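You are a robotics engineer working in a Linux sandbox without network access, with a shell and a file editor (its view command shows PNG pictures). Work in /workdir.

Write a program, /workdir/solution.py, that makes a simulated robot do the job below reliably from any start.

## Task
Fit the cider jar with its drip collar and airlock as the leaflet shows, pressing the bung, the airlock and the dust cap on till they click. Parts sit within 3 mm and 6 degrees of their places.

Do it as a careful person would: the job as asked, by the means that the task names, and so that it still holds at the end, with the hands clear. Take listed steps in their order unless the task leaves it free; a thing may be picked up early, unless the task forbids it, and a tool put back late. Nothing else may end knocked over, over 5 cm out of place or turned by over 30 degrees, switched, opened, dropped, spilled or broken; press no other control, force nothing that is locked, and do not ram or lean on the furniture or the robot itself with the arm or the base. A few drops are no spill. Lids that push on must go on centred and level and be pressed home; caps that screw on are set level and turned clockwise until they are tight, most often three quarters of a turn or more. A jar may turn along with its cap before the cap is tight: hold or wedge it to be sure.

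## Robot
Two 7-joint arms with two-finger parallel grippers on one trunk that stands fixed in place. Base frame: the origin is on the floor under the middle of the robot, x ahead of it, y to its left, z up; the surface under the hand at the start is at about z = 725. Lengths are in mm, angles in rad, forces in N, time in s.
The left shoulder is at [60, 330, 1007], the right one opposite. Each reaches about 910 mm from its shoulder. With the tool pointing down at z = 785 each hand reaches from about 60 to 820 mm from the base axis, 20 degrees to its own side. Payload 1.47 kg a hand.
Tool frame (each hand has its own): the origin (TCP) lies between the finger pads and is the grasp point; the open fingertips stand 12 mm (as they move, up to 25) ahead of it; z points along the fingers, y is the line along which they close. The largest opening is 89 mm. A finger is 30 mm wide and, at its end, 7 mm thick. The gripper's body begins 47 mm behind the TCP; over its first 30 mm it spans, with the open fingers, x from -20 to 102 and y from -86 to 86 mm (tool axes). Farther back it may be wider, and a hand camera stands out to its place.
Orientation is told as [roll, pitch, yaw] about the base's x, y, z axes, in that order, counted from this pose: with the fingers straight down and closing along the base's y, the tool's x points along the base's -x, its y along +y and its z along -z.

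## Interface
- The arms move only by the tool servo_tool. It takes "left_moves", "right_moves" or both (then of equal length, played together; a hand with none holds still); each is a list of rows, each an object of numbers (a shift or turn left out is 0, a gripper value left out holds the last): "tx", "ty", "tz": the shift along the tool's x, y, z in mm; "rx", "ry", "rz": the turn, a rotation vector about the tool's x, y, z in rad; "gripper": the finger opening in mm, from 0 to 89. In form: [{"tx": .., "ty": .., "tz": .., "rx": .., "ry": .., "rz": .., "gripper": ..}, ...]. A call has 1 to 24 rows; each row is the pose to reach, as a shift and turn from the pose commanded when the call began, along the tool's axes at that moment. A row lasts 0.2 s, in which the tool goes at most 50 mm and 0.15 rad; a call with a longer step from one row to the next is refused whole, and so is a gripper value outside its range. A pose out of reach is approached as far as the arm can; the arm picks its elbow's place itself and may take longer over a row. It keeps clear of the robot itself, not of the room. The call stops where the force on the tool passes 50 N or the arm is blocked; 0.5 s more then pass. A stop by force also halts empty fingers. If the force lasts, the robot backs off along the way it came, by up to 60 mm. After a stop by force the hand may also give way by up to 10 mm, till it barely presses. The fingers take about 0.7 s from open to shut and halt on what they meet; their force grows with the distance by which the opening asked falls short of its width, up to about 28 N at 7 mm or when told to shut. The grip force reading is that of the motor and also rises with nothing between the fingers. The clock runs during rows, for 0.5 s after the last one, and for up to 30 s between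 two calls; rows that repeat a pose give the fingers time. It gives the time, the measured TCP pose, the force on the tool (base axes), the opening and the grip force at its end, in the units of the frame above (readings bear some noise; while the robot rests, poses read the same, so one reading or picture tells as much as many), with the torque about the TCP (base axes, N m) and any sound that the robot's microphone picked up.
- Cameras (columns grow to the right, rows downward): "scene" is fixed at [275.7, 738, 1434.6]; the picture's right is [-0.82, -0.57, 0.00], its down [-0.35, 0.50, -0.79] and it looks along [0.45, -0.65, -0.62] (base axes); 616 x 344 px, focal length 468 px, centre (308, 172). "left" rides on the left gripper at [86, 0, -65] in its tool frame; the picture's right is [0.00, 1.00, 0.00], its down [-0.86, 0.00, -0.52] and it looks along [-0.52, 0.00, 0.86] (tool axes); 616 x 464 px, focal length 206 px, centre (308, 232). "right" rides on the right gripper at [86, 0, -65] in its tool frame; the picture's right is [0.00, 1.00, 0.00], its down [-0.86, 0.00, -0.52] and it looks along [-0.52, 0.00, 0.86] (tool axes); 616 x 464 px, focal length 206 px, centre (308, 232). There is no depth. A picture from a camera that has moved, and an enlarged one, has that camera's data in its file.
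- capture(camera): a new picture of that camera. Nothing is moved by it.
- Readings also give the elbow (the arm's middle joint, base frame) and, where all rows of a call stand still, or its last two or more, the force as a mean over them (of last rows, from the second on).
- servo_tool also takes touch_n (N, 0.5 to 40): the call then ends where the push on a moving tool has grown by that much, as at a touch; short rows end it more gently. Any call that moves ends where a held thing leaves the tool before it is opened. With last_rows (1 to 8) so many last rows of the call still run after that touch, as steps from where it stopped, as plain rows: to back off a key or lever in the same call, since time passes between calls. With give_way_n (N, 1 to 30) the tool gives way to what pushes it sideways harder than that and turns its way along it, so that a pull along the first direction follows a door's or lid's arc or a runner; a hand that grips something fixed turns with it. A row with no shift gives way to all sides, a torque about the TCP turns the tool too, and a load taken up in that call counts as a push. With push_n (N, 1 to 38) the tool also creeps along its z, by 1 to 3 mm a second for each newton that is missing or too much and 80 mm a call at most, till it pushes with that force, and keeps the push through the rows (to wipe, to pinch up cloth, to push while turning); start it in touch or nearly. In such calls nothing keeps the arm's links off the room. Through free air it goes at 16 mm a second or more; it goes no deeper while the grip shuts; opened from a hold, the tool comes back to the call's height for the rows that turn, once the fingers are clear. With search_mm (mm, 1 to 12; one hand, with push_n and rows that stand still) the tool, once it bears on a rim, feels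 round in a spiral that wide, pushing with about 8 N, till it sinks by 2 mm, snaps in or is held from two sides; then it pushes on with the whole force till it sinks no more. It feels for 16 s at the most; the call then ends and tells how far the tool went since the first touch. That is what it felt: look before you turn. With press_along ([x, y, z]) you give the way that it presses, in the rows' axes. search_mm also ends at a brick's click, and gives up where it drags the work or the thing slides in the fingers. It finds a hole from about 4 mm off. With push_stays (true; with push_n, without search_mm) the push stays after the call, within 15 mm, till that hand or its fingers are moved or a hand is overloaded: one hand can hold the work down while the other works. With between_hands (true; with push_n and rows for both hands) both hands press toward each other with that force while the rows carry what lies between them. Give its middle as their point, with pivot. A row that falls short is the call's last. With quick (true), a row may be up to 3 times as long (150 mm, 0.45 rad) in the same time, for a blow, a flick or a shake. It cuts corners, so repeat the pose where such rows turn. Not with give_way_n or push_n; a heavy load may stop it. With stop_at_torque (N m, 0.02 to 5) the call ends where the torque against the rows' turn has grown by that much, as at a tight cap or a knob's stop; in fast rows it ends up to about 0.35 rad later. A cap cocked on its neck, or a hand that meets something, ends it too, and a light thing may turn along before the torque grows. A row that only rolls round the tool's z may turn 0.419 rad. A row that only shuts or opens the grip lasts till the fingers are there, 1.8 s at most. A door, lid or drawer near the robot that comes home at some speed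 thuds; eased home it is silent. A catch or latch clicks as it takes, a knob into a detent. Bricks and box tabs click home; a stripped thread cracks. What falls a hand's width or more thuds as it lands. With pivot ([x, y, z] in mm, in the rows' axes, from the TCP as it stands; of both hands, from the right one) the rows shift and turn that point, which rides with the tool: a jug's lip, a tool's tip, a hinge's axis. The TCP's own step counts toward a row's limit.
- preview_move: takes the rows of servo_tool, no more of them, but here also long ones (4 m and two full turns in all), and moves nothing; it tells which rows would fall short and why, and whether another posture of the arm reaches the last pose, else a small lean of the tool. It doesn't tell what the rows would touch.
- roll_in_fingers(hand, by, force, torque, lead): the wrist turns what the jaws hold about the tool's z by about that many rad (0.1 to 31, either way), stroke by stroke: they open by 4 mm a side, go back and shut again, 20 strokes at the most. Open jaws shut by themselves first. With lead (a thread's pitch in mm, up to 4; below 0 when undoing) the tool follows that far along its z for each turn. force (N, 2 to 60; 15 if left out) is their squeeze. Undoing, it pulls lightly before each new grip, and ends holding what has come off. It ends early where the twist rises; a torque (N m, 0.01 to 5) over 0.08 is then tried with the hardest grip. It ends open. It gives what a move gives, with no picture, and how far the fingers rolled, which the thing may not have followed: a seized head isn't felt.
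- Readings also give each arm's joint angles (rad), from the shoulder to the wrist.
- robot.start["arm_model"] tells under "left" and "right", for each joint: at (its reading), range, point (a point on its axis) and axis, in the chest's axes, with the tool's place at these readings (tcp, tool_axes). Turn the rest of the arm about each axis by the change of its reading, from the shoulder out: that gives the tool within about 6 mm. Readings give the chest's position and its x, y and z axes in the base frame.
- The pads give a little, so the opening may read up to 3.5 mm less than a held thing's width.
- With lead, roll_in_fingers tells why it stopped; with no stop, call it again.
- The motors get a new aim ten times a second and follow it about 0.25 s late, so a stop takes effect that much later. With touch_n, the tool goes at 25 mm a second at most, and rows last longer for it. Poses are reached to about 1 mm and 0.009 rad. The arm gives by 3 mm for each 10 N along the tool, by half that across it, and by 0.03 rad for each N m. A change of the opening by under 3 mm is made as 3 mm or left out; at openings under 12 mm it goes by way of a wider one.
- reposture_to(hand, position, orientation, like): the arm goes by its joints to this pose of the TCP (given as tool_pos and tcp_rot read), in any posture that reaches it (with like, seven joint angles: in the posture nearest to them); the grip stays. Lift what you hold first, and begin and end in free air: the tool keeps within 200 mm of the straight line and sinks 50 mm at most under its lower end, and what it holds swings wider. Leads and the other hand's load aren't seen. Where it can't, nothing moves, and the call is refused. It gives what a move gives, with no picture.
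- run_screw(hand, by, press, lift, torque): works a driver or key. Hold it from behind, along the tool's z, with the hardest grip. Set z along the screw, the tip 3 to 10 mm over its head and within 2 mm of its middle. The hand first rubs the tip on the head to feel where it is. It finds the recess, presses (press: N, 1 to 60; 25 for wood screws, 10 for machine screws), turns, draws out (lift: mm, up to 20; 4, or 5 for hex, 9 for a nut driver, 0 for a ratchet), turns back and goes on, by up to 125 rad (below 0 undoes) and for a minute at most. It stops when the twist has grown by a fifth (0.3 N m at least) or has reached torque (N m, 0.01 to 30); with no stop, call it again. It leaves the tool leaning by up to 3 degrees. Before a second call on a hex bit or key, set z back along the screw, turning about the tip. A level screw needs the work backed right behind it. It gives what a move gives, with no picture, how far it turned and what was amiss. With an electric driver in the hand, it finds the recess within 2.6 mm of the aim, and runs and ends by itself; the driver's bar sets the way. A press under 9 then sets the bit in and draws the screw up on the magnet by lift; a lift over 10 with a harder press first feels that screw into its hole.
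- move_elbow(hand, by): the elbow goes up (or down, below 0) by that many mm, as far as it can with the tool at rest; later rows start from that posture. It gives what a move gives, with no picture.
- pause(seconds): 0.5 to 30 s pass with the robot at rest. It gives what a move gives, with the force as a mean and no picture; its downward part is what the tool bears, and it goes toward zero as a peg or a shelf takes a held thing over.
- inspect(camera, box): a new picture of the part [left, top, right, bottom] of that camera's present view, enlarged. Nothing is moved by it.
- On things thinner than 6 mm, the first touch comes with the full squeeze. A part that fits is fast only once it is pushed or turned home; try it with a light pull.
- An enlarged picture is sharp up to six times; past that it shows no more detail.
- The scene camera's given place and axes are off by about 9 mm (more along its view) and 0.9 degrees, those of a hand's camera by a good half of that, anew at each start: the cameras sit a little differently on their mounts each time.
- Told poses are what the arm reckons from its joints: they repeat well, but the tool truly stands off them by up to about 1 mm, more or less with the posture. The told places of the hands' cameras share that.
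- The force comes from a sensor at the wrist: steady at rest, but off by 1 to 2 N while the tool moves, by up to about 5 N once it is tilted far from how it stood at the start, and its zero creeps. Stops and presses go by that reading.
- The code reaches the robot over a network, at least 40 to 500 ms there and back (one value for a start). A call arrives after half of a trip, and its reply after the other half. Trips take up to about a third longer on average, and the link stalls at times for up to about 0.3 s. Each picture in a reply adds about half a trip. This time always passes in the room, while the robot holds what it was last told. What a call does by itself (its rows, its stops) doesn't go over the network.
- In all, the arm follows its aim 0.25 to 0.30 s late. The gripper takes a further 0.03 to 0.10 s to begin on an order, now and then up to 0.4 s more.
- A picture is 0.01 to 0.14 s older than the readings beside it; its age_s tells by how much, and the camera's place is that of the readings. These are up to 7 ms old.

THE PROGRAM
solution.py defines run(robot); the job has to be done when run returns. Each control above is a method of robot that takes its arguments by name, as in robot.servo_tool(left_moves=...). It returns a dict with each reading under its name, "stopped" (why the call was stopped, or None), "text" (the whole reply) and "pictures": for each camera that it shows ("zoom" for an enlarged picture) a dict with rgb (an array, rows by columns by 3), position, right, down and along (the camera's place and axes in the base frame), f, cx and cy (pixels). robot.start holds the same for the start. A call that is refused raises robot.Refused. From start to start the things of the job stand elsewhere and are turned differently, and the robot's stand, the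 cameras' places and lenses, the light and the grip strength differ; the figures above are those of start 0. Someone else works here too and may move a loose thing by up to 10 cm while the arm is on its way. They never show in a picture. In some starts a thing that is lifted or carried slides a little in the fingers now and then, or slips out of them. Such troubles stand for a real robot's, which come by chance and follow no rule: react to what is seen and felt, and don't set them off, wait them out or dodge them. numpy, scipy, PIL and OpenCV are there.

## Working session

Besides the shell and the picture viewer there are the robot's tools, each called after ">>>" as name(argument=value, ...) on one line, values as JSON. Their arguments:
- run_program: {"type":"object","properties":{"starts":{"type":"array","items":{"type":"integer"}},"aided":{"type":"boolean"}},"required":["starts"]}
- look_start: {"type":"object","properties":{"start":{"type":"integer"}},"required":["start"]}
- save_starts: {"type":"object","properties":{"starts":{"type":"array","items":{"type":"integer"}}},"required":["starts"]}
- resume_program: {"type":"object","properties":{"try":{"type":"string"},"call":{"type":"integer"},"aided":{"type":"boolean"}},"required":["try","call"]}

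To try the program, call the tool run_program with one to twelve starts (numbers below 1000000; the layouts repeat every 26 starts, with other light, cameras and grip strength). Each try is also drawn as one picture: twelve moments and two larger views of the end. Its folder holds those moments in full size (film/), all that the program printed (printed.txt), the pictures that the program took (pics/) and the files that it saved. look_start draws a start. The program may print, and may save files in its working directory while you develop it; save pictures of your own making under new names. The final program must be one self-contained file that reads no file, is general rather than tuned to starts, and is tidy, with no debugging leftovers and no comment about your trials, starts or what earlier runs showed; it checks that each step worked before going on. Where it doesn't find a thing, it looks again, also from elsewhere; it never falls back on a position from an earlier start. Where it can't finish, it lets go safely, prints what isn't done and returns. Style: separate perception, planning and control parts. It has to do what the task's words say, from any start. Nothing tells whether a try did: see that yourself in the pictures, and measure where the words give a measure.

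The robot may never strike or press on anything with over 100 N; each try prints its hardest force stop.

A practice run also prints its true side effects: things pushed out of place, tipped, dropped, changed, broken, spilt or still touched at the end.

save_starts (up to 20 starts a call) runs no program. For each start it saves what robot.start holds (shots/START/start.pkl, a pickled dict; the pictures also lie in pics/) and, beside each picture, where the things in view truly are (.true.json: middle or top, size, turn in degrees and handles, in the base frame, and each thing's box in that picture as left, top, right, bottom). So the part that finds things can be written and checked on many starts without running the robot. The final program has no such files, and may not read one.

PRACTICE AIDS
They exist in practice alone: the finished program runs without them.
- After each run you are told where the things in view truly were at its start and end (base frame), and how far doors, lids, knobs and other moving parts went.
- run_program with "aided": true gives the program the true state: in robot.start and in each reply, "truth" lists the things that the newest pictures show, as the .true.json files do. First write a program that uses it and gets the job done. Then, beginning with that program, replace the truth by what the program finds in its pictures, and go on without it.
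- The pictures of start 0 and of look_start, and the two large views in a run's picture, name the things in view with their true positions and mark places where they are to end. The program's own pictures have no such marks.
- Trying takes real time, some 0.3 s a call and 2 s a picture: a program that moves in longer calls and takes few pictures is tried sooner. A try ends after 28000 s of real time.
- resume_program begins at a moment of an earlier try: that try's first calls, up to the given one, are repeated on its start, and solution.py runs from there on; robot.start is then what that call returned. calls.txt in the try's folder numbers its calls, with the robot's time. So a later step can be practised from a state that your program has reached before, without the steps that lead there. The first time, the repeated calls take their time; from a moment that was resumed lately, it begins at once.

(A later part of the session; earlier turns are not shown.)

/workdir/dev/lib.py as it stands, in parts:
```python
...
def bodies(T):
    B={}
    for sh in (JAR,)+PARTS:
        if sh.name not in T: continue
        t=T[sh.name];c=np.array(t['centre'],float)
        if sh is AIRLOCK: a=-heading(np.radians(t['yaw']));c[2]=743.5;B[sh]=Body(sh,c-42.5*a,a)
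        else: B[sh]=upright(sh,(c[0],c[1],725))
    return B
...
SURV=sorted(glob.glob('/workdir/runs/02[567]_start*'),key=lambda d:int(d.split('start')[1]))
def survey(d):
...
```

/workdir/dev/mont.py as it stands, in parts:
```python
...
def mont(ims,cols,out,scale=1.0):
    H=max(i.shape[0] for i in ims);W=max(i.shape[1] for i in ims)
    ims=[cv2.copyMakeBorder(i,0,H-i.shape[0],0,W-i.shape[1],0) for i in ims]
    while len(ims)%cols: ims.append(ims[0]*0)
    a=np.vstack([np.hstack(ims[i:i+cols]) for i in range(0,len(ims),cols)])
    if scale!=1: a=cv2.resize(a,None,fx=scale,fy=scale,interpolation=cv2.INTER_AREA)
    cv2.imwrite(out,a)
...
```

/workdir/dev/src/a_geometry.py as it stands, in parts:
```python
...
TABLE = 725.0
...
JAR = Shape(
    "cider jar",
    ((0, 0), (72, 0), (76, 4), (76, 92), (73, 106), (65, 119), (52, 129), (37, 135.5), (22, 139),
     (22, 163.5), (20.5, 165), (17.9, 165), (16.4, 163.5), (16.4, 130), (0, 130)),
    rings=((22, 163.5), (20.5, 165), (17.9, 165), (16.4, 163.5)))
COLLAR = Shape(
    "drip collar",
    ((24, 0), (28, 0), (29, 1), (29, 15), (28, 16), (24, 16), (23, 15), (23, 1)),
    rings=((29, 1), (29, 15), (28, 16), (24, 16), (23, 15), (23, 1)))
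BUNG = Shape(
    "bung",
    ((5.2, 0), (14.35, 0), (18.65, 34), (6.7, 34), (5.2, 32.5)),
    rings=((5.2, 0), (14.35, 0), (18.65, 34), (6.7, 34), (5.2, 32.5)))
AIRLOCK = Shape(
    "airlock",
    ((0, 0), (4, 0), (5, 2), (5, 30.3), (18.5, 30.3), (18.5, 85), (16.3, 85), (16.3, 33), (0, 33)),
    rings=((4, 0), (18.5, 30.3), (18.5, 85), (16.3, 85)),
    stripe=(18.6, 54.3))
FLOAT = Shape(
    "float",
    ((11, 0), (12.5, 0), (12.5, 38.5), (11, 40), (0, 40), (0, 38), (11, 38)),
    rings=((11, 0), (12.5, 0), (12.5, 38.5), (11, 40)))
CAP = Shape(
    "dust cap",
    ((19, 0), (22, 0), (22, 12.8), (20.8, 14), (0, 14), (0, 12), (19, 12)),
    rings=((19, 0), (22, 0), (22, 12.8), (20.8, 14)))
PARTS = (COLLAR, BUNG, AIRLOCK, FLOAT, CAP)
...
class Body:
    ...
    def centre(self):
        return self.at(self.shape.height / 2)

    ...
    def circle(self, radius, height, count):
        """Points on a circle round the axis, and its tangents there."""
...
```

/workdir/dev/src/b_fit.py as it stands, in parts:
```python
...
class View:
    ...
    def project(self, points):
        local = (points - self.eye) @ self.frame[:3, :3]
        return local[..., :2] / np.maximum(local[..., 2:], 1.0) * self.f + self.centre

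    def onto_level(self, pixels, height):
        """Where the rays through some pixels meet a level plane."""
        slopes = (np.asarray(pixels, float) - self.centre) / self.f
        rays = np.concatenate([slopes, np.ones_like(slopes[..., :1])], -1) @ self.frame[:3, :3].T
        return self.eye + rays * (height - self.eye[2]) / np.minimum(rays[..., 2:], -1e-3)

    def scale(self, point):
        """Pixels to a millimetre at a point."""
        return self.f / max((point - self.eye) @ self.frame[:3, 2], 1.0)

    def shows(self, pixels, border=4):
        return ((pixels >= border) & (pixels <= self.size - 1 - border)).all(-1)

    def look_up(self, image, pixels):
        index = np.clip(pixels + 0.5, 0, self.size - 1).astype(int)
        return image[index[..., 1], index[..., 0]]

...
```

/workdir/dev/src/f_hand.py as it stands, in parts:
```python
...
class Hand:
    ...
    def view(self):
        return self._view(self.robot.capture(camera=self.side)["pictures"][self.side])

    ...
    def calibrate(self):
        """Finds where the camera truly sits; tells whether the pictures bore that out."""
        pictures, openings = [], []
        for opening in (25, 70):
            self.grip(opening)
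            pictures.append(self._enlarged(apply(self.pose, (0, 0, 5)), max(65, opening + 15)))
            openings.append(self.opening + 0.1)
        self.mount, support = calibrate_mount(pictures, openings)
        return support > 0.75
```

View /workdir/dev/a.png

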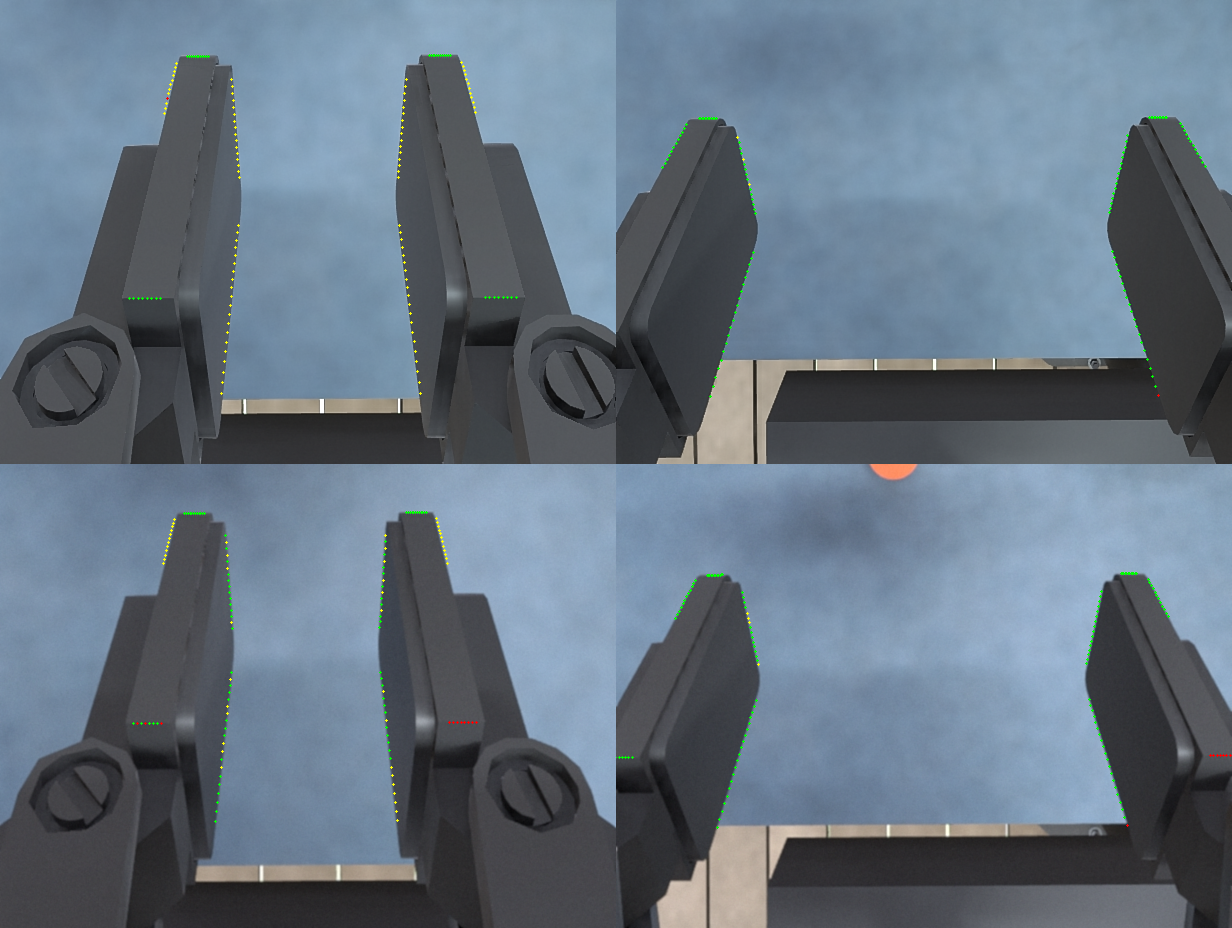

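```bash
cd /workdir; sed -i 's/return support > 0.75/return support > 0.55/' dev/src/f_hand.py
cat > dev/src/c_find.py <<'E'
# ======================================================================================
# Perception: finding the things on the table
# ======================================================================================

COLOURS = {     # ranges of hue (degrees), saturation and lightness, all counted from the table's
    JAR: ((40, 58), (0.55, 1.4), (-0.9, 0.7)),
    COLLAR: ((10, 60), (0.22, 0.80), (-2.0, -0.45)),
    BUNG: ((22, 42), (0.80, 2.0), (-0.9, 0.7)),
    AIRLOCK: ((-180, 180), (0.0, 0.32), (0.24, 1.1)),
    FLOAT: ((62, 90), (0.70, 2.5), (-0.8, 0.8)),
    CAP: ((-8, 21), (0.70, 2.0), (-1.0, 0.6)),
}
CELL = 5.0
GRID = np.stack(np.meshgrid(np.arange(250, 1151, CELL), np.arange(-750, 901, CELL),
                            indexing="ij"), -1)
TALLEST = 1005.0


def on_level(points, height):
    return np.concatenate([points, np.full_like(points[..., :1], height)], -1)


def disc(radius):
    size = 2 * int(radius / CELL + 0.5) + 1
    return cv2.getStructuringElement(cv2.MORPH_ELLIPSE, (size, size))


def tints(view):
    """Red over green and green over blue, as logarithms, and the lightness."""
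    logs = np.log(cv2.GaussianBlur(view.rgb.astype(np.float32), (0, 0), 0.7) + 4)
    return -np.diff(logs), logs.mean(-1)


def table_tint(view):
    """The table's colour, from a view of the space in front of the robot."""
    pixels = view.project(on_level(GRID[40:100, 90:210].reshape(-1, 2), TABLE))
    samples = view.look_up(tints(view)[0], pixels[view.shows(pixels)])[::8]
    neighbours = np.linalg.norm(samples[:, None] - samples, axis=-1) < 0.06
    return np.median(samples[neighbours[neighbours.sum(1).argmax()]], axis=0)


class Colours:
    """Sorts a view's pixels by their colour."""

    def __init__(self, view, table):
        self.view = view
        tint, light = tints(view)
        red, green = np.moveaxis(tint - table, -1, 0)
        self.hue, self.saturation = np.degrees(np.arctan2(green, red)), np.hypot(red, green)
        plain = (self.saturation < 0.12).astype(np.float32)
        spread = 55 * view.f / abs(view.eye[2] - TABLE)
        small = [cv2.GaussianBlur(cv2.resize(image, (77, 58), interpolation=cv2.INTER_AREA),
                                  (0, 0), spread / 8) for image in (plain * light, plain)]
        self.light = light - cv2.resize(small[0] / (small[1] + 1e-9), tuple(view.size))
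        self.table = (self.saturation < 0.14) & (self.light < 0.24) & (self.light > -0.8)

    def of(self, shape):
        return np.all([(low <= values) & (values <= high) for values, (low, high)
                       in zip((self.hue, self.saturation, self.light), COLOURS[shape])], axis=0)

    def mapped(self, mask, points):
        """A mask's values where some points fall in the picture."""
        pixels = self.view.project(points)
        return self.view.look_up(mask, pixels) & self.view.shows(pixels, 2)


class Survey:
    """What several views from above tell of the table: where it is free, and where parts may be."""

    def __init__(self, sortings):
        self.sortings = sortings
        self.bare = self._seen_through(GRID, TABLE)

    def _seen_through(self, places, height):
        points = on_level(places, height)
        return np.any([colours.mapped(colours.table, points) for colours in self.sortings], axis=0)

    def places_of(self, shape):
        """The likeliest places of a thing, the best first."""
        height, radius = (120.0, 50.0) if shape is JAR else (12.0, shape.radius)
        points = on_level(GRID, TABLE + height)
        votes = np.sum([colours.mapped(colours.of(shape), points) for colours in self.sortings], 0)
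        votes = np.where(self._seen_through(GRID, TABLE + height), 0.3, 1.0) * votes
        inner, outer = disc(radius), disc(radius + 40)
        rim = outer - np.pad(disc(radius + 25), 3)
        covered = 1.0 - self.bare
        scores = (cv2.filter2D(votes, -1, inner / inner.sum())
                  * (1.05 - cv2.filter2D(covered, -1, rim / rim.sum())) ** 2)
        places = []
        while len(places) < 3 and scores.max() > 0.08:
            place = GRID[np.unravel_index(scores.argmax(), scores.shape)]
            places.append((np.append(place, TABLE + height), scores.max()))
            scores[np.linalg.norm(GRID - place, axis=-1) < 45] = 0
        return places

E
cat > dev/t8.py <<'E'
exec(open('/workdir/dev/lib.py').read())
import time
for d in SURV:
    s,V,T,cal,L=survey(d);W=[v for v in V if v['kind']=='wide'];t=time.time()
    tint={v['side']:table_tint(v['v']) for v in W if v['k']==0}
    S=Survey([Colours(v['v'],tint[v['side']]) for v in W]);out=[]
    for sh in (JAR,)+PARTS:
        P=S.places_of(sh);c=np.array(T[sh.name]['centre'][:2]);ok=[(np.linalg.norm(p[:2]-c),q) for p,q in P if np.linalg.norm(p[:2]-c)<30];bad=[q for p,q in P if np.linalg.norm(p[:2]-c)>=(90 if sh is JAR else 30)]
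        out.append('%2.0f %.2f/%.2f%s'%(*(ok[0] if ok else (99,0)),max(bad,default=0),' ' if ok and ok[0][1]>max(bad,default=0) else '!'))
    print('%2d'%s,' | '.join(out),*tint.values())
print(time.time()-t)
E
python3 dev/t8.py
```

```text
 0  3 3.10/0.00  |  7 0.76/0.54  |  1 3.00/0.16  | 21 3.70/2.28  |  4 2.84/2.11  |  2 4.22/0.15  [-0.16 -0.09] [-0.16 -0.09]
 1  3 2.28/1.00  |  6 0.74/0.73  |  5 2.39/0.27  | 21 2.96/1.99  |  2 2.97/2.06  |  3 4.53/0.00  [-0.14 -0.07] [-0.1  -0.03]
28  1 2.72/0.00  |  4 0.81/0.69  |  6 2.81/0.00  |  9 2.50/2.73! |  5 2.14/2.04  |  6 6.05/0.11  [-0.14 -0.11] [-0.16 -0.12]
29  4 2.93/1.46  | 11 0.67/1.54! |  3 2.91/0.00  | 22 3.88/1.73  |  6 4.88/2.34  |  3 4.20/0.09  [-0.16 -0.14] [-0.16 -0.15]
30  4 2.51/0.00  |  6 0.94/0.79  |  2 3.64/0.10  | 21 4.20/2.40  |  2 3.45/1.63  |  2 5.30/0.12  [-0.16 -0.12] [-0.18 -0.14]
31  4 2.06/1.47  |  7 0.89/0.47  |  4 2.59/0.13  |  6 2.60/2.23  |  2 3.09/2.98  |  4 5.22/0.14  [-0.19 -0.13] [-0.17 -0.11]
32  3 1.00/0.00  |  6 0.84/0.80  |  4 3.61/0.20  | 99 0.00/2.00! |  1 4.16/1.57  |  1 6.11/0.12  [-0.16 -0.09] [-0.2  -0.11]
33  3 4.29/0.00  |  2 1.61/0.69  |  2 3.93/0.20  | 24 1.93/2.75! |  3 4.06/1.57  |  1 6.52/0.00  [-0.22 -0.17] [-0.21 -0.15]
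34  1 3.14/1.44  |  2 1.18/0.69  |  2 3.16/0.00  | 22 3.01/2.61  |  1 3.33/2.24  |  2 6.23/0.18  [-0.25 -0.18] [-0.23 -0.16]
35  1 3.09/0.00  |  7 0.91/0.53  |  1 3.85/0.17  | 24 1.99/2.39! |  1 3.29/1.53  |  3 5.28/0.22  [-0.15 -0.1 ] [-0.15 -0.11]
36  3 2.24/1.65  |  6 1.07/0.48  |  3 2.99/0.00  | 15 2.04/1.51  |  4 4.40/2.33  |  1 4.37/0.00  [-0.22 -0.12] [-0.14 -0.08]
37  2 1.25/0.00  |  6 0.71/0.68  |  1 3.26/0.12  | 15 3.02/2.14  |  4 3.46/1.62  |  4 6.11/0.17  [-0.19 -0.12] [-0.18 -0.12]
38  1 1.76/1.48  |  7 0.96/1.37! |  5 2.04/0.20  | 17 3.83/2.33  |  3 4.79/2.18  |  4 4.27/0.12  [-0.21 -0.18] [-0.18 -0.14]
39  7 1.38/0.00  |  7 1.16/0.64  |  2 2.42/0.17  | 99 0.00/2.31! |  1 4.48/1.66  |  2 2.95/0.12  [-0.16 -0.15] [-0.18 -0.14]
40  1 1.45/0.79  | 99 0.00/0.60! |  4 1.26/0.10  | 23 1.91/2.49! |  2 3.68/3.19  |  1 3.44/0.09  [-0.18 -0.16] [-0.17 -0.11]
41  1 3.19/0.00  |  5 1.58/0.97  |  3 4.18/0.21  | 25 2.10/1.95  |  1 3.17/1.52  |  2 5.45/0.15  [-0.2  -0.16] [-0.2  -0.17]
42  5 3.49/0.00  |  3 1.10/0.74  |  5 3.92/0.22  | 26 2.87/2.06  |  1 4.72/1.76  |  4 5.24/0.18  [-0.2  -0.15] [-0.22 -0.14]
43  6 2.81/0.00  | 10 1.08/0.63  |  4 3.51/0.15  | 24 3.14/2.38  |  2 4.85/1.67  |  1 5.56/0.15  [-0.16 -0.11] [-0.19 -0.12]
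44  2 4.31/0.00  |  7 1.04/0.52  |  8 3.42/0.00  | 20 2.64/2.15  |  4 4.74/2.04  |  3 4.12/0.13  [-0.21 -0.15] [-0.19 -0.13]
45  3 2.69/0.00  |  1 1.09/0.87  |  4 2.75/0.15  | 15 1.47/2.44! |  4 3.31/1.91  |  1 4.26/0.11  [-0.14 -0.11] [-0.17 -0.12]
46 10 1.96/0.00  |  3 0.67/0.69! |  4 3.22/0.15  | 99 0.00/2.13! |  2 3.23/1.96  |  3 5.33/0.12  [-0.14 -0.12] [-0.15 -0.1 ]
47  2 2.56/0.00  |  4 0.98/0.80  |  6 3.31/0.19  | 99 0.00/2.07! |  2 4.61/2.09  |  1 3.31/0.16  [-0.17 -0.1 ] [-0.16 -0.08]
48  3 2.43/0.00  |  4 0.74/0.60  |  4 2.79/0.15  | 20 2.12/2.32! |  1 4.40/1.53  |  2 4.29/0.12  [-0.17 -0.08] [-0.16 -0.08]
49  1 2.40/0.00  |  7 1.12/0.50  |  3 1.64/0.13  | 22 1.87/2.35! |  3 3.07/3.17! |  2 6.46/0.08  [-0.18 -0.17] [-0.21 -0.17]
50  2 2.01/0.00  |  7 0.98/0.58  |  2 3.61/0.12  | 16 1.82/2.50! |  4 4.07/1.57  |  4 6.11/0.10  [-0.16 -0.12] [-0.18 -0.14]
51  6 1.76/0.00  |  6 0.76/0.73  |  2 2.55/0.15  | 19 3.03/2.45  |  0 4.85/2.01  |  3 2.30/0.13  [-0.15 -0.14] [-0.15 -0.15]
0.5533852577209473
```

```bash
cd /workdir; cat > dev/q.py <<'E'
exec(open('/workdir/dev/lib.py').read())
ims=[]
for i,k in ((14,0),(14,2),(20,0),(20,5)):
    s,V,T,cal,L=survey(SURV[i]);W=[v for v in V if v['kind']=='wide']
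    tint={v['side']:table_tint(v['v']) for v in W if v['k']==0}
    C=Colours(W[k]['v'],tint[W[k]['side']]);im=np.zeros_like(C.view.rgb);im[C.table]=(90,40,0)
    for sh,c in zip((JAR,)+PARTS,[(0,80,140),(0,255,0),(0,128,255),(255,255,255),(0,255,255),(0,0,255)]): im[C.of(sh)]=c
    ims+=[C.view.rgb[:,:,::-1].copy(),im]
mont(ims,4,'dev/a.png',.75)
E
python3 dev/q.py
```

```text
(no output)
```

View /workdir/dev/a.png

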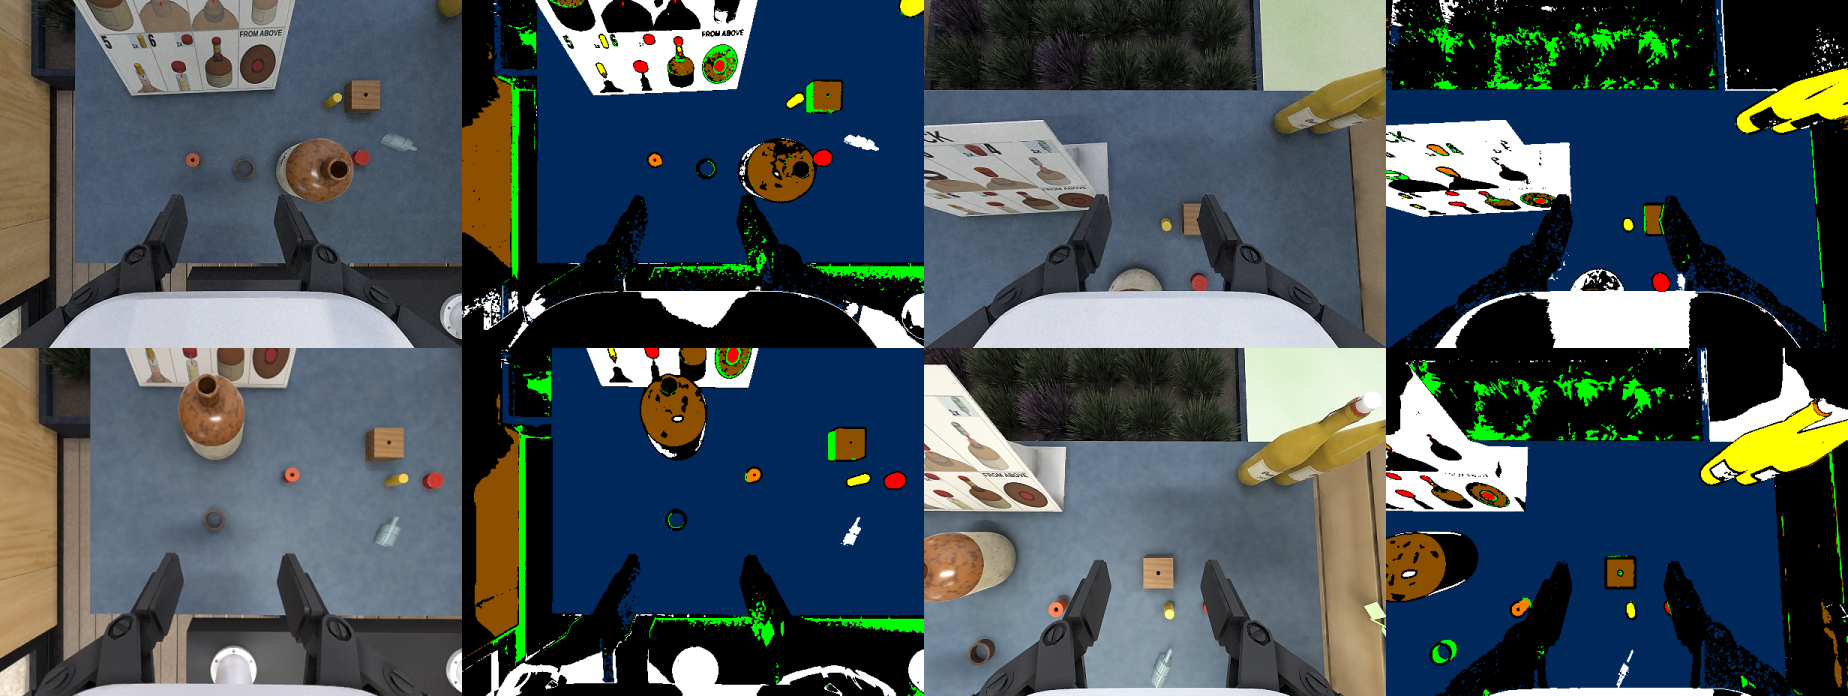

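```bash
cd /workdir; python3 - <<'E'
import re
p='dev/src/c_find.py';s=open(p).read()
s=s.replace("COLLAR: ((10, 60), (0.22, 0.80), (-2.0, -0.45)),","COLLAR: ((5, 65), (0.14, 0.80), (-2.0, -0.2)),")
s=s.replace('''        self.table = (self.saturation < 0.14) & (self.light < 0.24) & (self.light > -0.8)

    def of(self, shape):
        return np.all([(low <= values) & (values <= high) for values, (low, high)
                       in zip((self.hue, self.saturation, self.light), COLOURS[shape])], axis=0)
''','''        table = (self.saturation < 0.14) & (self.light < 0.24) & (self.light > -0.8)
        table = cv2.morphologyEx(table.astype(np.uint8), cv2.MORPH_OPEN, np.ones((5, 5)))
        self.table = self._patches(table, 2500, np.inf)

    def _patches(self, mask, least, most):
        """A mask's connected patches within a range of areas, in square mm of the table."""
        _, labels, stats, _ = cv2.connectedComponentsWithStats(mask.astype(np.uint8))
        areas = stats[:, cv2.CC_STAT_AREA] / self.scale ** 2
        return ((areas > least) & (areas < most))[labels] & (labels > 0)

    def of(self, shape):
        """The pixels that have a thing's colour, in patches of about its size."""
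        mask = np.all([(low <= values) & (values <= high) for values, (low, high)
                       in zip((self.hue, self.saturation, self.light), COLOURS[shape])], axis=0)
        area = shape.radius * (math.pi * shape.radius + shape.height)
        return self._patches(mask, 0.04 * area, (8 if shape is JAR else 2.2) * area)
''')
s=s.replace('''        spread = 55 * view.f / abs(view.eye[2] - TABLE)
''','''        self.scale = view.scale(view.onto_level((view.size - 1) / 2, TABLE))
''').replace("(0, 0), spread / 8)","(0, 0), 7 * self.scale)")
open(p,'w').write(s)
E
python3 dev/t8.py | cut -c1-112
```

```text
 0  3 3.05/0.00  |  3 1.90/0.72  |  1 3.01/0.15  | 21 3.78/0.75  |  4 2.78/0.40  |  2 4.27/0.15  [-0.16 -0.09] [
 1  3 2.28/1.00  |  3 2.20/0.72  |  5 2.39/0.27  | 21 3.03/1.43  |  2 2.97/0.38  |  3 4.53/0.00  [-0.14 -0.07] [
28  1 2.67/0.00  |  4 2.20/0.90  |  6 2.81/0.00  | 14 1.59/1.35  |  5 2.18/0.28  |  6 6.05/0.11  [-0.14 -0.11] [
29  4 2.91/1.46  |  2 1.98/0.63  |  3 2.91/0.00  | 18 4.18/1.04  |  6 4.88/1.03  |  3 4.20/0.00  [-0.16 -0.14] [
30  4 2.50/0.00  |  4 1.70/0.72  |  2 3.67/0.10  | 18 4.35/0.54  |  2 3.45/0.68  |  2 5.30/0.12  [-0.16 -0.12] [
31  4 2.06/1.47  |  7 1.69/0.71  |  4 2.59/0.15  |  3 2.68/1.37  |  2 3.09/1.03  |  4 5.22/0.14  [-0.19 -0.13] [
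32  3 1.00/0.00  |  1 2.10/0.86  |  4 3.64/0.20  | 20 0.95/0.68  |  4 4.18/0.42  |  1 6.11/0.12  [-0.16 -0.09] [
33  3 4.29/0.00  |  2 2.32/0.79  |  2 3.93/0.20  | 24 2.26/0.72  |  3 4.06/0.35  |  1 6.52/0.00  [-0.22 -0.17] [
34  1 3.14/1.44  |  2 2.56/0.76  |  2 3.16/0.00  | 12 3.00/0.90  |  1 3.33/1.08  |  2 6.23/0.18  [-0.25 -0.18] [
35  1 3.23/0.00  |  2 1.63/0.73  |  1 3.85/0.17  | 24 2.24/0.87  |  1 3.29/0.39  |  3 5.28/0.22  [-0.15 -0.1 ] [
36  3 2.24/1.65  |  1 1.93/0.74  |  3 2.99/0.00  | 15 2.18/1.22  |  4 4.40/0.90  |  1 4.37/0.00  [-0.22 -0.12] [
37  2 1.32/0.00  |  3 2.01/0.80  |  1 3.26/0.12  | 22 3.42/0.71  |  4 3.46/0.40  |  4 6.11/0.17  [-0.19 -0.12] [
38  1 1.75/1.48  |  4 1.20/0.70  |  5 2.04/0.20  | 17 3.90/1.01  |  3 4.79/0.94  |  4 4.27/0.12  [-0.21 -0.18] [
39  8 1.36/0.00  |  2 2.93/0.76  |  2 2.48/0.17  | 15 0.66/1.98! |  1 4.48/0.80  |  2 3.23/0.12  [-0.16 -0.15] [
40  1 1.38/0.80  |  4 0.77/0.61  |  4 1.38/0.09  | 23 2.56/0.73  |  2 3.64/0.85  |  1 4.27/0.09  [-0.18 -0.16] [
41  1 3.11/0.00  |  2 2.05/0.76  |  3 4.18/0.21  | 25 2.34/0.17  |  1 3.01/0.37  |  2 5.45/0.15  [-0.2  -0.16] [
42  5 3.40/0.00  |  3 2.32/1.03  |  5 3.92/0.22  | 23 2.91/0.86  |  1 4.72/0.55  |  4 5.24/0.18  [-0.2  -0.15] [
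43  6 2.81/0.00  |  5 2.51/0.74  |  4 3.51/0.15  | 20 3.36/0.32  |  2 4.85/0.43  |  1 5.63/0.15  [-0.16 -0.11] [
44  2 4.31/0.00  |  4 1.82/0.78  |  8 3.42/0.00  | 16 2.76/0.82  |  4 4.74/0.90  |  3 4.12/0.13  [-0.21 -0.15] [
45  3 2.69/0.00  |  1 2.11/1.03  |  4 2.75/0.15  |  9 1.74/0.73  |  4 3.31/0.70  |  1 4.26/0.11  [-0.14 -0.11] [
46 10 1.97/0.00  |  4 1.75/1.02  |  4 3.22/0.15  | 19 0.79/0.88! |  2 3.23/0.51  |  3 5.40/0.12  [-0.14 -0.12] [
47  2 2.57/0.00  |  4 1.68/0.78  |  6 3.29/0.19  | 23 0.67/0.72! |  2 4.61/0.93  |  1 3.42/0.16  [-0.17 -0.1 ] [
48  3 2.53/0.00  |  1 1.99/0.73  |  4 2.79/0.15  | 20 2.27/0.67  |  1 4.40/0.71  |  2 4.29/0.12  [-0.17 -0.08] [
49  1 2.40/0.00  |  2 2.04/0.68  |  3 1.64/0.13  | 22 2.19/1.11  |  3 3.07/0.77  |  2 6.46/0.08  [-0.18 -0.17] [
50  2 2.08/0.00  |  1 2.38/0.73  |  2 3.61/0.12  | 20 2.15/1.00  |  4 4.07/0.33  |  4 6.11/0.10  [-0.16 -0.12] [
51  6 1.76/0.00  |  2 1.60/0.77  |  2 2.55/0.15  | 15 3.39/0.94  |  0 4.85/0.98  |  3 2.28/0.13  [-0.15 -0.14] [
0.845426082611084
```

```bash
cd /workdir; python3 - <<'E'
p='dev/src/c_find.py';s=open(p).read()
a=s.index('    def places_of');
s=s[:a]+'''    def places_of(self, shape):
        """The likeliest places of a thing, the best first: of its colour, with table round it."""
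        height, radius = (120.0, 50.0) if shape is JAR else (12.0, shape.radius)
        points = on_level(GRID, TABLE + height)
        inner, rim = disc(radius), disc(radius + 45) - np.pad(disc(radius + 25), 4)
        solid = np.where(self._seen_through(GRID, TABLE + height), 0.1, 1.0)
        scores = sum(cv2.filter2D(solid * colours.mapped(colours.of(shape), points), -1, inner / inner.sum())
                     * (0.02 + cv2.filter2D(1.0 * colours.mapped(colours.table, points), -1, rim / rim.sum()))
                     for colours in self.sortings)
        places = []
        while len(places) < 3 and scores.max() > 0.03:
            place = GRID[np.unravel_index(scores.argmax(), scores.shape)]
            places.append((np.append(place, TABLE + height), scores.max()))
            scores[np.linalg.norm(GRID - place, axis=-1) < radius + 35] = 0
        return places

'''
open(p,'w').write(s)
E
sed -i 's/print(.%2d.%s,. | ..join(out),\*tint.values())/print("%2d"%s," | ".join(out),[p[:2] for p,q in S.places_of(JAR)[1:]])/' dev/t8.py; python3 dev/t8.py | cut -c1-150
```

```text
 0 13 1.26/0.28  |  3 1.47/0.96  |  1 2.20/0.00  | 21 3.06/0.99  |  4 1.97/0.35  |  2 3.80/0.19  [array([710., 160.]), array([700.,   5.])]
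 1 12 1.29/0.43  |  2 1.87/1.05  |  5 1.86/0.00  | 21 2.27/1.41  |  3 2.65/0.48  |  3 3.97/0.18  [array([615., 730.]), array([635., 135.])]
28 26 1.20/0.00  |  4 1.80/1.16  |  1 2.54/0.00  | 14 1.34/0.99  |  4 1.62/0.36  |  6 4.98/0.14  [array([715., 195.]), array([635., 165.])]
29 18 1.20/0.51  |  2 1.68/0.90  |  3 2.41/0.00  | 13 3.07/0.68  |  6 4.42/1.16  |  3 3.75/0.13  [array([640., 755.]), array([590.,  70.])]
30 15 0.94/0.00  |  4 1.40/0.86  |  2 3.04/0.00  | 18 3.69/0.70  |  2 2.63/0.69  |  2 4.76/0.19  [array([540., 180.]), array([630., 175.])]
31  9 0.95/0.54  |  7 1.40/0.83  |  4 2.22/0.00  |  6 1.99/0.92  |  4 2.75/0.96  |  1 3.61/0.17  [array([605., 760.]), array([630.,  85.])]
32 12 0.70/0.00  |  1 1.90/1.07  |  3 3.20/0.00  | 20 0.36/0.61! |  4 3.41/0.52  |  1 5.30/0.19  [array([555., 155.]), array([580., 250.])]
33 11 1.81/0.43  |  2 1.89/0.70  |  2 3.51/0.00  | 24 1.30/0.58  |  3 2.61/0.44  |  1 5.87/0.15  [array([495., -25.]), array([635.,  35.])]
34 11 1.22/0.46  |  2 2.03/1.00  |  2 2.66/0.00  | 12 2.14/0.58  |  1 3.02/1.21  |  2 5.54/0.15  [array([640., 205.]), array([645., 755.])]
35 12 1.27/0.00  |  2 1.50/0.98  |  1 3.46/0.00  | 19 1.39/1.06  |  1 2.69/0.45  |  3 4.54/0.19  [array([480.,  40.]), array([550., 165.])]
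36 14 1.06/0.53  |  1 1.65/0.73  |  3 2.44/0.00  | 12 1.43/0.84  |  6 3.06/0.77  |  1 4.00/0.17  [array([620., 120.]), array([610., 760.])]
37 23 0.69/0.00  |  3 1.68/1.10  |  1 2.67/0.00  | 18 2.76/0.62  |  4 3.16/0.50  |  4 4.79/0.21  [array([485.,  65.]), array([410., 110.])]
38 19 0.75/0.49  |  4 1.07/0.81  |  5 1.63/0.00  | 17 3.20/0.69  |  3 3.84/1.01  |  4 3.95/0.17  [array([625., 755.]), array([585., 110.])]
39 16 0.96/0.00  |  2 2.21/1.00  |  2 1.92/0.00  | 25 1.31/0.58  |  5 3.96/0.74  |  2 2.17/0.17  [array([460., 355.]), array([505., 280.])]
40 17 0.74/0.30  | 99 0.00/0.63! |  4 1.26/0.04  | 18 2.09/0.52  |  2 2.87/0.86  |  1 3.15/0.13  [array([475., 200.]), array([615., 740.])]
41 16 1.58/0.00  |  3 1.57/0.96  |  3 3.67/0.00  | 25 1.94/0.20  |  1 2.69/0.45  |  3 4.24/0.18  [array([660., 100.]), array([670., 195.])]
42 13 1.54/0.00  |  3 1.98/1.09  |  5 3.26/0.00  | 23 2.46/0.69  |  1 3.63/0.65  |  4 4.50/0.17  [array([780., 190.]), array([645.,  95.])]
43 13 1.29/0.34  |  5 1.94/0.75  |  4 2.73/0.00  | 18 2.73/0.63  |  2 4.40/0.44  |  1 4.60/0.17  [array([465.,  25.]), array([605.,  40.])]
44  7 2.00/0.00  |  4 1.33/1.04  |  6 2.64/0.00  | 10 1.90/0.40  |  4 4.26/0.91  |  3 3.78/0.19  [array([575., -55.]), array([585., 100.])]
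45  9 1.60/0.31  |  1 1.93/0.94  |  4 2.27/0.00  |  9 1.13/0.73  |  4 3.01/0.77  |  1 3.87/0.16  [array([685., 320.]), array([565., 365.])]
46 10 1.47/0.39  |  4 1.57/1.30  |  4 2.57/0.00  | 19 0.59/0.73! |  2 2.81/0.43  |  3 4.41/0.17  [array([670., 440.]), array([660., 320.])]
47  8 1.26/0.00  |  4 1.44/1.06  |  3 2.45/0.00  | 23 0.57/0.83! |  2 4.12/0.93  |  1 2.95/0.21  [array([590.,  15.]), array([515.,  60.])]
48  8 0.87/0.00  |  1 1.67/0.99  |  4 2.29/0.00  | 20 1.78/0.88  |  1 3.99/0.64  |  3 3.19/0.18  [array([520., 160.]), array([595.,  35.])]
49 16 0.77/0.34  |  2 1.65/0.62  |  8 1.16/0.00  | 22 1.18/1.00  |  4 2.76/0.65  |  2 5.68/0.16  [array([605., 100.]), array([610., 740.])]
50 12 0.92/0.29  |  1 2.14/0.69  |  2 2.94/0.00  | 16 1.41/1.04  |  4 3.48/0.38  |  4 5.48/0.18  [array([535., 135.]), array([625., 705.])]
51  6 1.13/0.00  |  2 1.45/0.90  |  2 2.03/0.00  | 19 2.58/0.54  |  0 4.27/0.87  |  3 1.89/0.17  [array([480., 145.]), array([560.,  60.])]
1.1351289749145508
```

```bash
cd /workdir; python3 - <<'E'
p='dev/src/c_find.py';s=open(p).read()
a=s.index('    def places_of');
s=s[:a]+'''    def places_of(self, shape):
        """The likeliest places of a thing, the best first: of its colour, with table round it."""
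        height, radius = (120.0, 50.0) if shape is JAR else (12.0, shape.radius)
        points = on_level(GRID, TABLE + height)
        votes = sum(1.0 * colours.mapped(colours.of(shape), points) for colours in self.sortings)
        votes *= np.where(self._seen_through(GRID, TABLE + height), 0.3, 1.0)
        inner, rim = disc(radius), disc(radius + 40) - np.pad(disc(radius + 25), 3)
        scores = (cv2.filter2D(votes, -1, inner / inner.sum())
                  * (0.05 + cv2.filter2D(1.0 * self.bare, -1, rim / rim.sum())) ** 2)
        places = []
        while len(places) < 3 and scores.max() > 0.05:
            place = GRID[np.unravel_index(scores.argmax(), scores.shape)]
            places.append((np.append(place, TABLE + height), scores.max()))
            scores[np.linalg.norm(GRID - place, axis=-1) < 1.5 * shape.radius + 25] = 0
        return places

'''
s=s.replace("COLLAR: ((5, 65), (0.14, 0.80), (-2.0, -0.2)),","COLLAR: ((10, 46), (0.14, 0.80), (-2.0, -0.2)),")
s=s.replace('''        area = shape.radius''','''        if shape in (COLLAR, AIRLOCK):
            mask &= cv2.dilate(self.saturation, np.ones((7, 7))) < 0.85
        area = shape.radius''')
open(p,'w').write(s)
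E
sed -i 's/\[p\[:2\] for p,q in S.places_of(JAR)\[1:\]\]/[p[:2].tolist() for sh in (JAR,AIRLOCK) for p,q in S.places_of(sh)[1:2]]/' dev/t8.py; python3 dev/t8.py | cut -c1-150
```

```text
 0  3 3.05/0.32  |  3 1.87/0.56  |  1 3.01/0.09  | 21 3.78/1.14  |  4 2.78/0.40  |  2 4.27/0.15  [[685.0, 715.0], [830.0, -95.0]]
 1  3 2.28/1.00  |  3 2.20/0.60  |  5 2.39/0.27  | 21 3.03/1.32  |  2 2.97/0.38  |  3 4.53/0.07  [[585.0, 720.0], [1025.0, -320.0]]
28  1 2.67/0.77  |  4 2.20/0.78  |  6 2.81/0.00  | 14 1.59/1.28  |  5 2.18/0.28  |  6 6.05/0.10  [[605.0, 755.0], [1035.0, -320.0]]
29  4 2.91/1.46  |  2 1.98/0.58  |  3 2.91/0.00  | 18 4.18/1.04  |  6 4.88/1.03  |  3 4.20/0.06  [[635.0, 755.0], [1080.0, -260.0]]
30  4 2.50/0.29  |  4 1.64/0.54  |  2 3.67/0.08  | 18 4.35/1.00  |  2 3.45/0.68  |  2 5.30/0.09  [[555.0, 700.0], [860.0, 30.0]]
31  4 2.06/1.47  |  7 1.69/0.58  |  4 2.59/0.15  |  3 2.68/1.30  |  2 3.09/1.03  |  4 5.22/0.14  [[615.0, 760.0], [970.0, -265.0]]
32  3 1.00/0.26  |  1 2.10/0.62  |  4 3.64/0.13  | 20 0.95/0.61  |  4 4.18/0.42  |  1 6.11/0.12  [[755.0, 535.0], [1030.0, -470.0]]
33  3 4.29/0.56  |  2 2.32/0.45  |  2 3.93/0.10  | 24 2.26/0.72  |  3 4.06/0.35  |  1 6.52/0.08  [[560.0, 735.0], [1025.0, -365.0]]
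34  1 3.14/1.44  |  2 2.56/0.68  |  2 3.16/0.00  | 12 3.00/0.88  |  1 3.33/1.08  |  2 6.23/0.10  [[635.0, 755.0], [1080.0, -255.0]]
35  1 3.23/0.46  |  2 1.63/0.62  |  1 3.85/0.17  | 24 2.24/0.82  |  1 3.29/0.39  |  3 5.28/0.10  [[640.0, 720.0], [600.0, 50.0]]
36  3 2.24/1.65  |  1 1.93/0.37  |  3 2.99/0.00  | 15 2.18/1.13  |  4 4.40/0.90  |  1 4.37/0.06  [[600.0, 755.0], [975.0, -265.0]]
37  2 1.32/0.30  |  3 2.01/0.66  |  1 3.26/0.12  | 22 3.42/0.67  |  4 3.46/0.40  |  4 6.11/0.10  [[750.0, -110.0], [1025.0, -420.0]]
38  1 1.75/1.48  |  4 1.20/0.84  |  5 2.04/0.20  | 17 3.90/0.99  |  3 4.79/0.94  |  4 4.27/0.12  [[625.0, 760.0], [1025.0, -265.0]]
39  8 1.36/0.43  |  2 2.93/0.61  |  2 2.48/0.07  | 25 0.59/1.98! |  1 4.48/0.80  |  2 3.23/0.12  [[620.0, 715.0], [975.0, -375.0]]
40  1 1.38/0.80  |  3 0.57/0.35  |  4 1.38/0.06  | 18 2.56/0.81  |  2 3.64/0.85  |  1 4.27/0.09  [[585.0, 740.0], [540.0, -185.0]]
41  1 3.11/0.32  |  2 1.98/0.57  |  3 4.18/0.21  | 25 2.34/0.15  |  1 3.01/0.37  |  2 5.45/0.14  [[560.0, 705.0], [600.0, -90.0]]
42  5 3.40/0.34  |  3 2.32/0.87  |  5 3.92/0.22  | 23 2.91/0.86  |  1 4.72/0.55  |  4 5.24/0.18  [[735.0, 720.0], [1080.0, -410.0]]
43  6 2.81/0.45  |  5 2.51/0.50  |  4 3.51/0.09  | 20 3.36/1.09  |  2 4.85/0.43  |  1 5.63/0.08  [[605.0, 715.0], [725.0, 25.0]]
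44  2 4.31/0.31  |  4 1.76/0.63  |  8 3.42/0.08  | 16 2.76/0.48  |  4 4.74/0.90  |  3 4.12/0.13  [[685.0, 710.0], [455.0, -190.0]]
45  3 2.69/0.42  |  1 2.11/0.52  |  4 2.75/0.12  |  9 1.74/0.73  |  4 3.31/0.70  |  1 4.26/0.11  [[715.0, 510.0], [545.0, 255.0]]
46 10 1.97/0.57  |  4 1.75/0.87  |  4 3.22/0.06  | 19 0.79/0.75  |  2 3.23/0.51  |  3 5.40/0.12  [[570.0, 720.0], [975.0, -370.0]]
47  2 2.57/0.37  |  4 1.68/0.83  |  6 3.29/0.19  | 23 0.67/0.72! |  2 4.61/0.93  |  1 3.42/0.16  [[845.0, 545.0], [450.0, -355.0]]
48  3 2.53/0.43  |  1 1.99/0.58  |  4 2.79/0.15  | 20 2.27/0.67  |  1 4.40/0.71  |  2 4.29/0.12  [[580.0, 730.0], [580.0, 55.0]]
49  1 2.40/0.89  |  2 2.04/0.35  |  3 1.64/0.13  | 22 2.19/1.05  |  3 3.07/0.77  |  2 6.46/0.08  [[590.0, 745.0], [975.0, -320.0]]
50  2 2.08/0.61  |  1 2.38/0.46  |  2 3.61/0.06  | 23 2.15/0.89  |  4 4.07/0.33  |  4 6.11/0.10  [[585.0, 720.0], [600.0, 200.0]]
51  6 1.76/0.53  |  2 1.60/0.62  |  2 2.55/0.13  | 15 3.39/0.71  |  0 4.85/0.98  |  3 2.28/0.12  [[565.0, 725.0], [635.0, 35.0]]
0.9250202178955078
```

```bash
cd /workdir; python3 - <<'E'
p='dev/src/c_find.py';s=open(p).read()
s=s.replace('''        self.bare = self._seen_through(GRID, TABLE)
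''','''        self.bare = self._seen_through(GRID, TABLE)
        self.heights = np.where(self.bare, TABLE, TALLEST)
        for height in np.arange(TABLE + 10, TALLEST, 10):
            unknown = self.heights == TALLEST
            self.heights[unknown] = np.where(self._seen_through(GRID[unknown], height), height, TALLEST)
''')
s=s.replace('''        votes *= np.where(self._seen_through(GRID, TABLE + height), 0.3, 1.0)
''','''        votes *= np.where(abs(self.heights - TABLE - height - 65) <= 65, 1.0, 0.25)
''')
open(p,'w').write(s)
E
python3 dev/t8.py | cut -c1-150; cat > dev/q.py <<'E'
exec(open('/workdir/dev/lib.py').read())
ims=[]
for i in (0,13,14,19,20,7,16,2):
    s,V,T,cal,L=survey(SURV[i]);W=[v for v in V if v['kind']=='wide']
    tint={v['side']:table_tint(v['v']) for v in W if v['k']==0}
    S=Survey([Colours(v['v'],tint[v['side']]) for v in W])
    im=cv2.applyColorMap(((S.heights-TABLE)/280*255).astype(np.uint8),cv2.COLORMAP_TURBO);im=cv2.resize(im,None,fx=2,fy=2,interpolation=0)
    for sh,b in bodies(T).items(): cv2.circle(im,(int((b.centre[1]+752.5)*.4),int((b.centre[0]-247.5)*.4)),int(sh.radius*.4),(255,255,255),1)
    ims.append(im[::-1,::-1].copy());print(s,GRID[S.bare].min(0),GRID[S.bare].max(0))
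mont(ims,3,'dev/a.png',.9)
E
python3 dev/q.py
```

```text
 0  3 3.05/0.19  |  3 1.75/0.32  |  6 2.68/0.09  | 21 1.62/0.60  |  4 2.71/0.10  |  2 4.27/0.09  [[700.0, -110.0], [740.0, 75.0]]
 1  3 2.28/0.25  |  2 1.98/0.17  | 10 2.26/0.07  | 12 1.12/1.01  |  2 2.87/0.10  |  3 4.51/0.00  [[585.0, 720.0], [710.0, 205.0]]
28  1 2.67/0.21  |  4 1.78/0.25  |  6 2.54/0.00  |  9 1.19/0.59  |  4 2.05/0.07  |  6 6.08/0.00  [[755.0, -30.0], [760.0, 110.0]]
29  4 2.91/0.37  |  2 1.85/0.26  |  5 2.63/0.00  | 18 3.51/0.38  |  6 4.52/0.26  |  3 4.20/0.00  [[635.0, 755.0], [820.0, 265.0]]
30  4 2.50/0.18  |  4 1.47/0.17  |  2 3.16/0.07  | 12 3.03/0.39  |  2 3.25/0.18  |  3 5.24/0.00  [[705.0, -110.0], [645.0, 125.0]]
31  4 2.06/0.37  |  4 1.49/0.17  |  8 2.35/0.00  | 11 1.15/0.53  |  2 2.74/0.26  |  4 5.10/0.00  [[615.0, 760.0], [595.0, 190.0]]
32  4 0.84/0.21  |  6 1.93/0.33  |  3 3.18/0.12  | 20 0.68/0.19  |  4 4.09/0.10  |  1 6.11/0.00  [[740.0, -60.0], [585.0, -210.0]]
33  3 4.29/0.25  |  2 1.90/0.17  |  7 3.27/0.06  | 24 0.97/0.38  |  3 3.75/0.14  |  1 6.52/0.00  [[745.0, -110.0], [665.0, 130.0]]
34  1 3.14/0.36  |  2 2.10/0.21  |  2 2.60/0.00  | 22 1.12/0.41  |  1 3.00/0.27  |  2 6.23/0.00  [[635.0, 755.0], [630.0, -40.0]]
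35  1 3.23/0.22  |  2 1.54/0.27  |  6 3.28/0.06  | 24 1.07/0.72  |  1 2.99/0.10  |  3 5.25/0.00  [[750.0, -110.0], [600.0, 50.0]]
36  3 2.24/0.41  |  1 1.72/0.17  |  3 2.65/0.00  | 21 1.18/0.44  |  4 4.13/0.24  |  1 4.37/0.00  [[600.0, 755.0], [565.0, 200.0]]
37  2 1.29/0.25  |  3 1.90/0.32  |  1 2.85/0.10  | 22 1.32/0.37  |  4 3.18/0.10  |  4 6.11/0.00  [[750.0, -110.0], [815.0, -65.0]]
38  6 1.71/0.37  |  1 1.00/0.21  | 10 1.88/0.05  | 22 3.16/0.32  |  5 3.98/0.23  |  4 4.10/0.00  [[625.0, 760.0], [780.0, 130.0]]
39 22 1.03/0.17  |  2 2.80/0.20  |  6 2.12/0.00  | 25 0.36/1.06! |  1 4.14/0.21  |  3 2.95/0.00  [[705.0, -110.0], [680.0, 105.0]]
40  1 1.31/0.20  |  4 0.45/0.34  |  8 1.36/0.05  | 18 1.47/0.44  |  2 3.64/0.21  |  1 4.27/0.07  [[585.0, 740.0], [540.0, -185.0]]
41  1 3.11/0.25  |  2 1.72/0.32  |  3 3.57/0.09  | 21 1.48/0.21  |  4 2.69/0.09  |  2 5.40/0.10  [[750.0, -140.0], [585.0, -80.0]]
42  5 3.40/0.24  |  3 1.98/0.29  |  5 3.34/0.18  | 23 1.65/0.44  |  1 4.64/0.14  |  2 5.22/0.00  [[790.0, -125.0], [630.0, -165.0]]
43  6 2.81/0.24  |  5 2.18/0.13  |  4 2.97/0.07  |  9 1.68/0.25  |  2 4.46/0.11  |  1 5.63/0.00  [[750.0, -105.0], [730.0, 15.0]]
44  2 4.31/0.19  |  3 1.56/0.40  |  5 2.85/0.06  | 16 1.48/0.24  |  3 4.49/0.22  |  3 4.12/0.11  [[715.0, -135.0], [455.0, -200.0]]
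45  3 2.69/0.22  |  1 1.95/0.28  |  4 2.34/0.10  | 15 0.83/0.55  |  4 3.17/0.18  |  1 4.21/0.00  [[715.0, 510.0], [535.0, 265.0]]
46 10 1.97/0.18  |  4 1.63/0.22  | 10 2.83/0.00  | 15 0.35/0.19  |  2 3.07/0.13  |  3 5.40/0.00  [[700.0, -110.0], [675.0, 450.0]]
47  2 2.57/0.23  |  4 1.42/0.69  |  6 2.83/0.19  | 27 0.44/0.63! |  2 4.28/0.23  |  1 3.42/0.13  [[840.0, 540.0], [445.0, -355.0]]
48  3 2.53/0.18  |  1 1.80/0.21  |  4 2.35/0.00  | 20 0.94/0.37  |  1 3.94/0.19  |  2 4.29/0.00  [[705.0, -115.0], [590.0, 70.0]]
49  1 2.27/0.22  |  2 1.65/0.23  |  6 1.48/0.00  | 26 0.99/0.59  |  4 2.80/0.19  |  2 6.46/0.00  [[590.0, 745.0], [640.0, 150.0]]
50  2 1.92/0.21  |  1 2.12/0.40  |  7 2.99/0.06  | 16 0.98/0.61  |  3 3.84/0.08  |  4 6.11/0.10  [[750.0, -110.0], [605.0, 195.0]]
51  6 1.76/0.19  |  3 1.45/0.20  |  7 2.11/0.00  | 15 2.35/0.29  |  7 3.99/0.24  |  3 2.28/0.00  [[705.0, -110.0], [635.0, 35.0]]
1.0942060947418213
0 [ 250. -750.] [1150.  870.]
39 [ 250. -550.] [1150.  800.]
40 [ 250. -500.] [1150.  845.]
45 [ 250. -695.] [1110.  835.]
46 [ 250. -750.] [1150.  895.]
33 [ 250. -545.] [1150.  900.]
42 [ 300. -595.] [1150.  865.]
28 [ 250. -500.] [1150.  855.]
```

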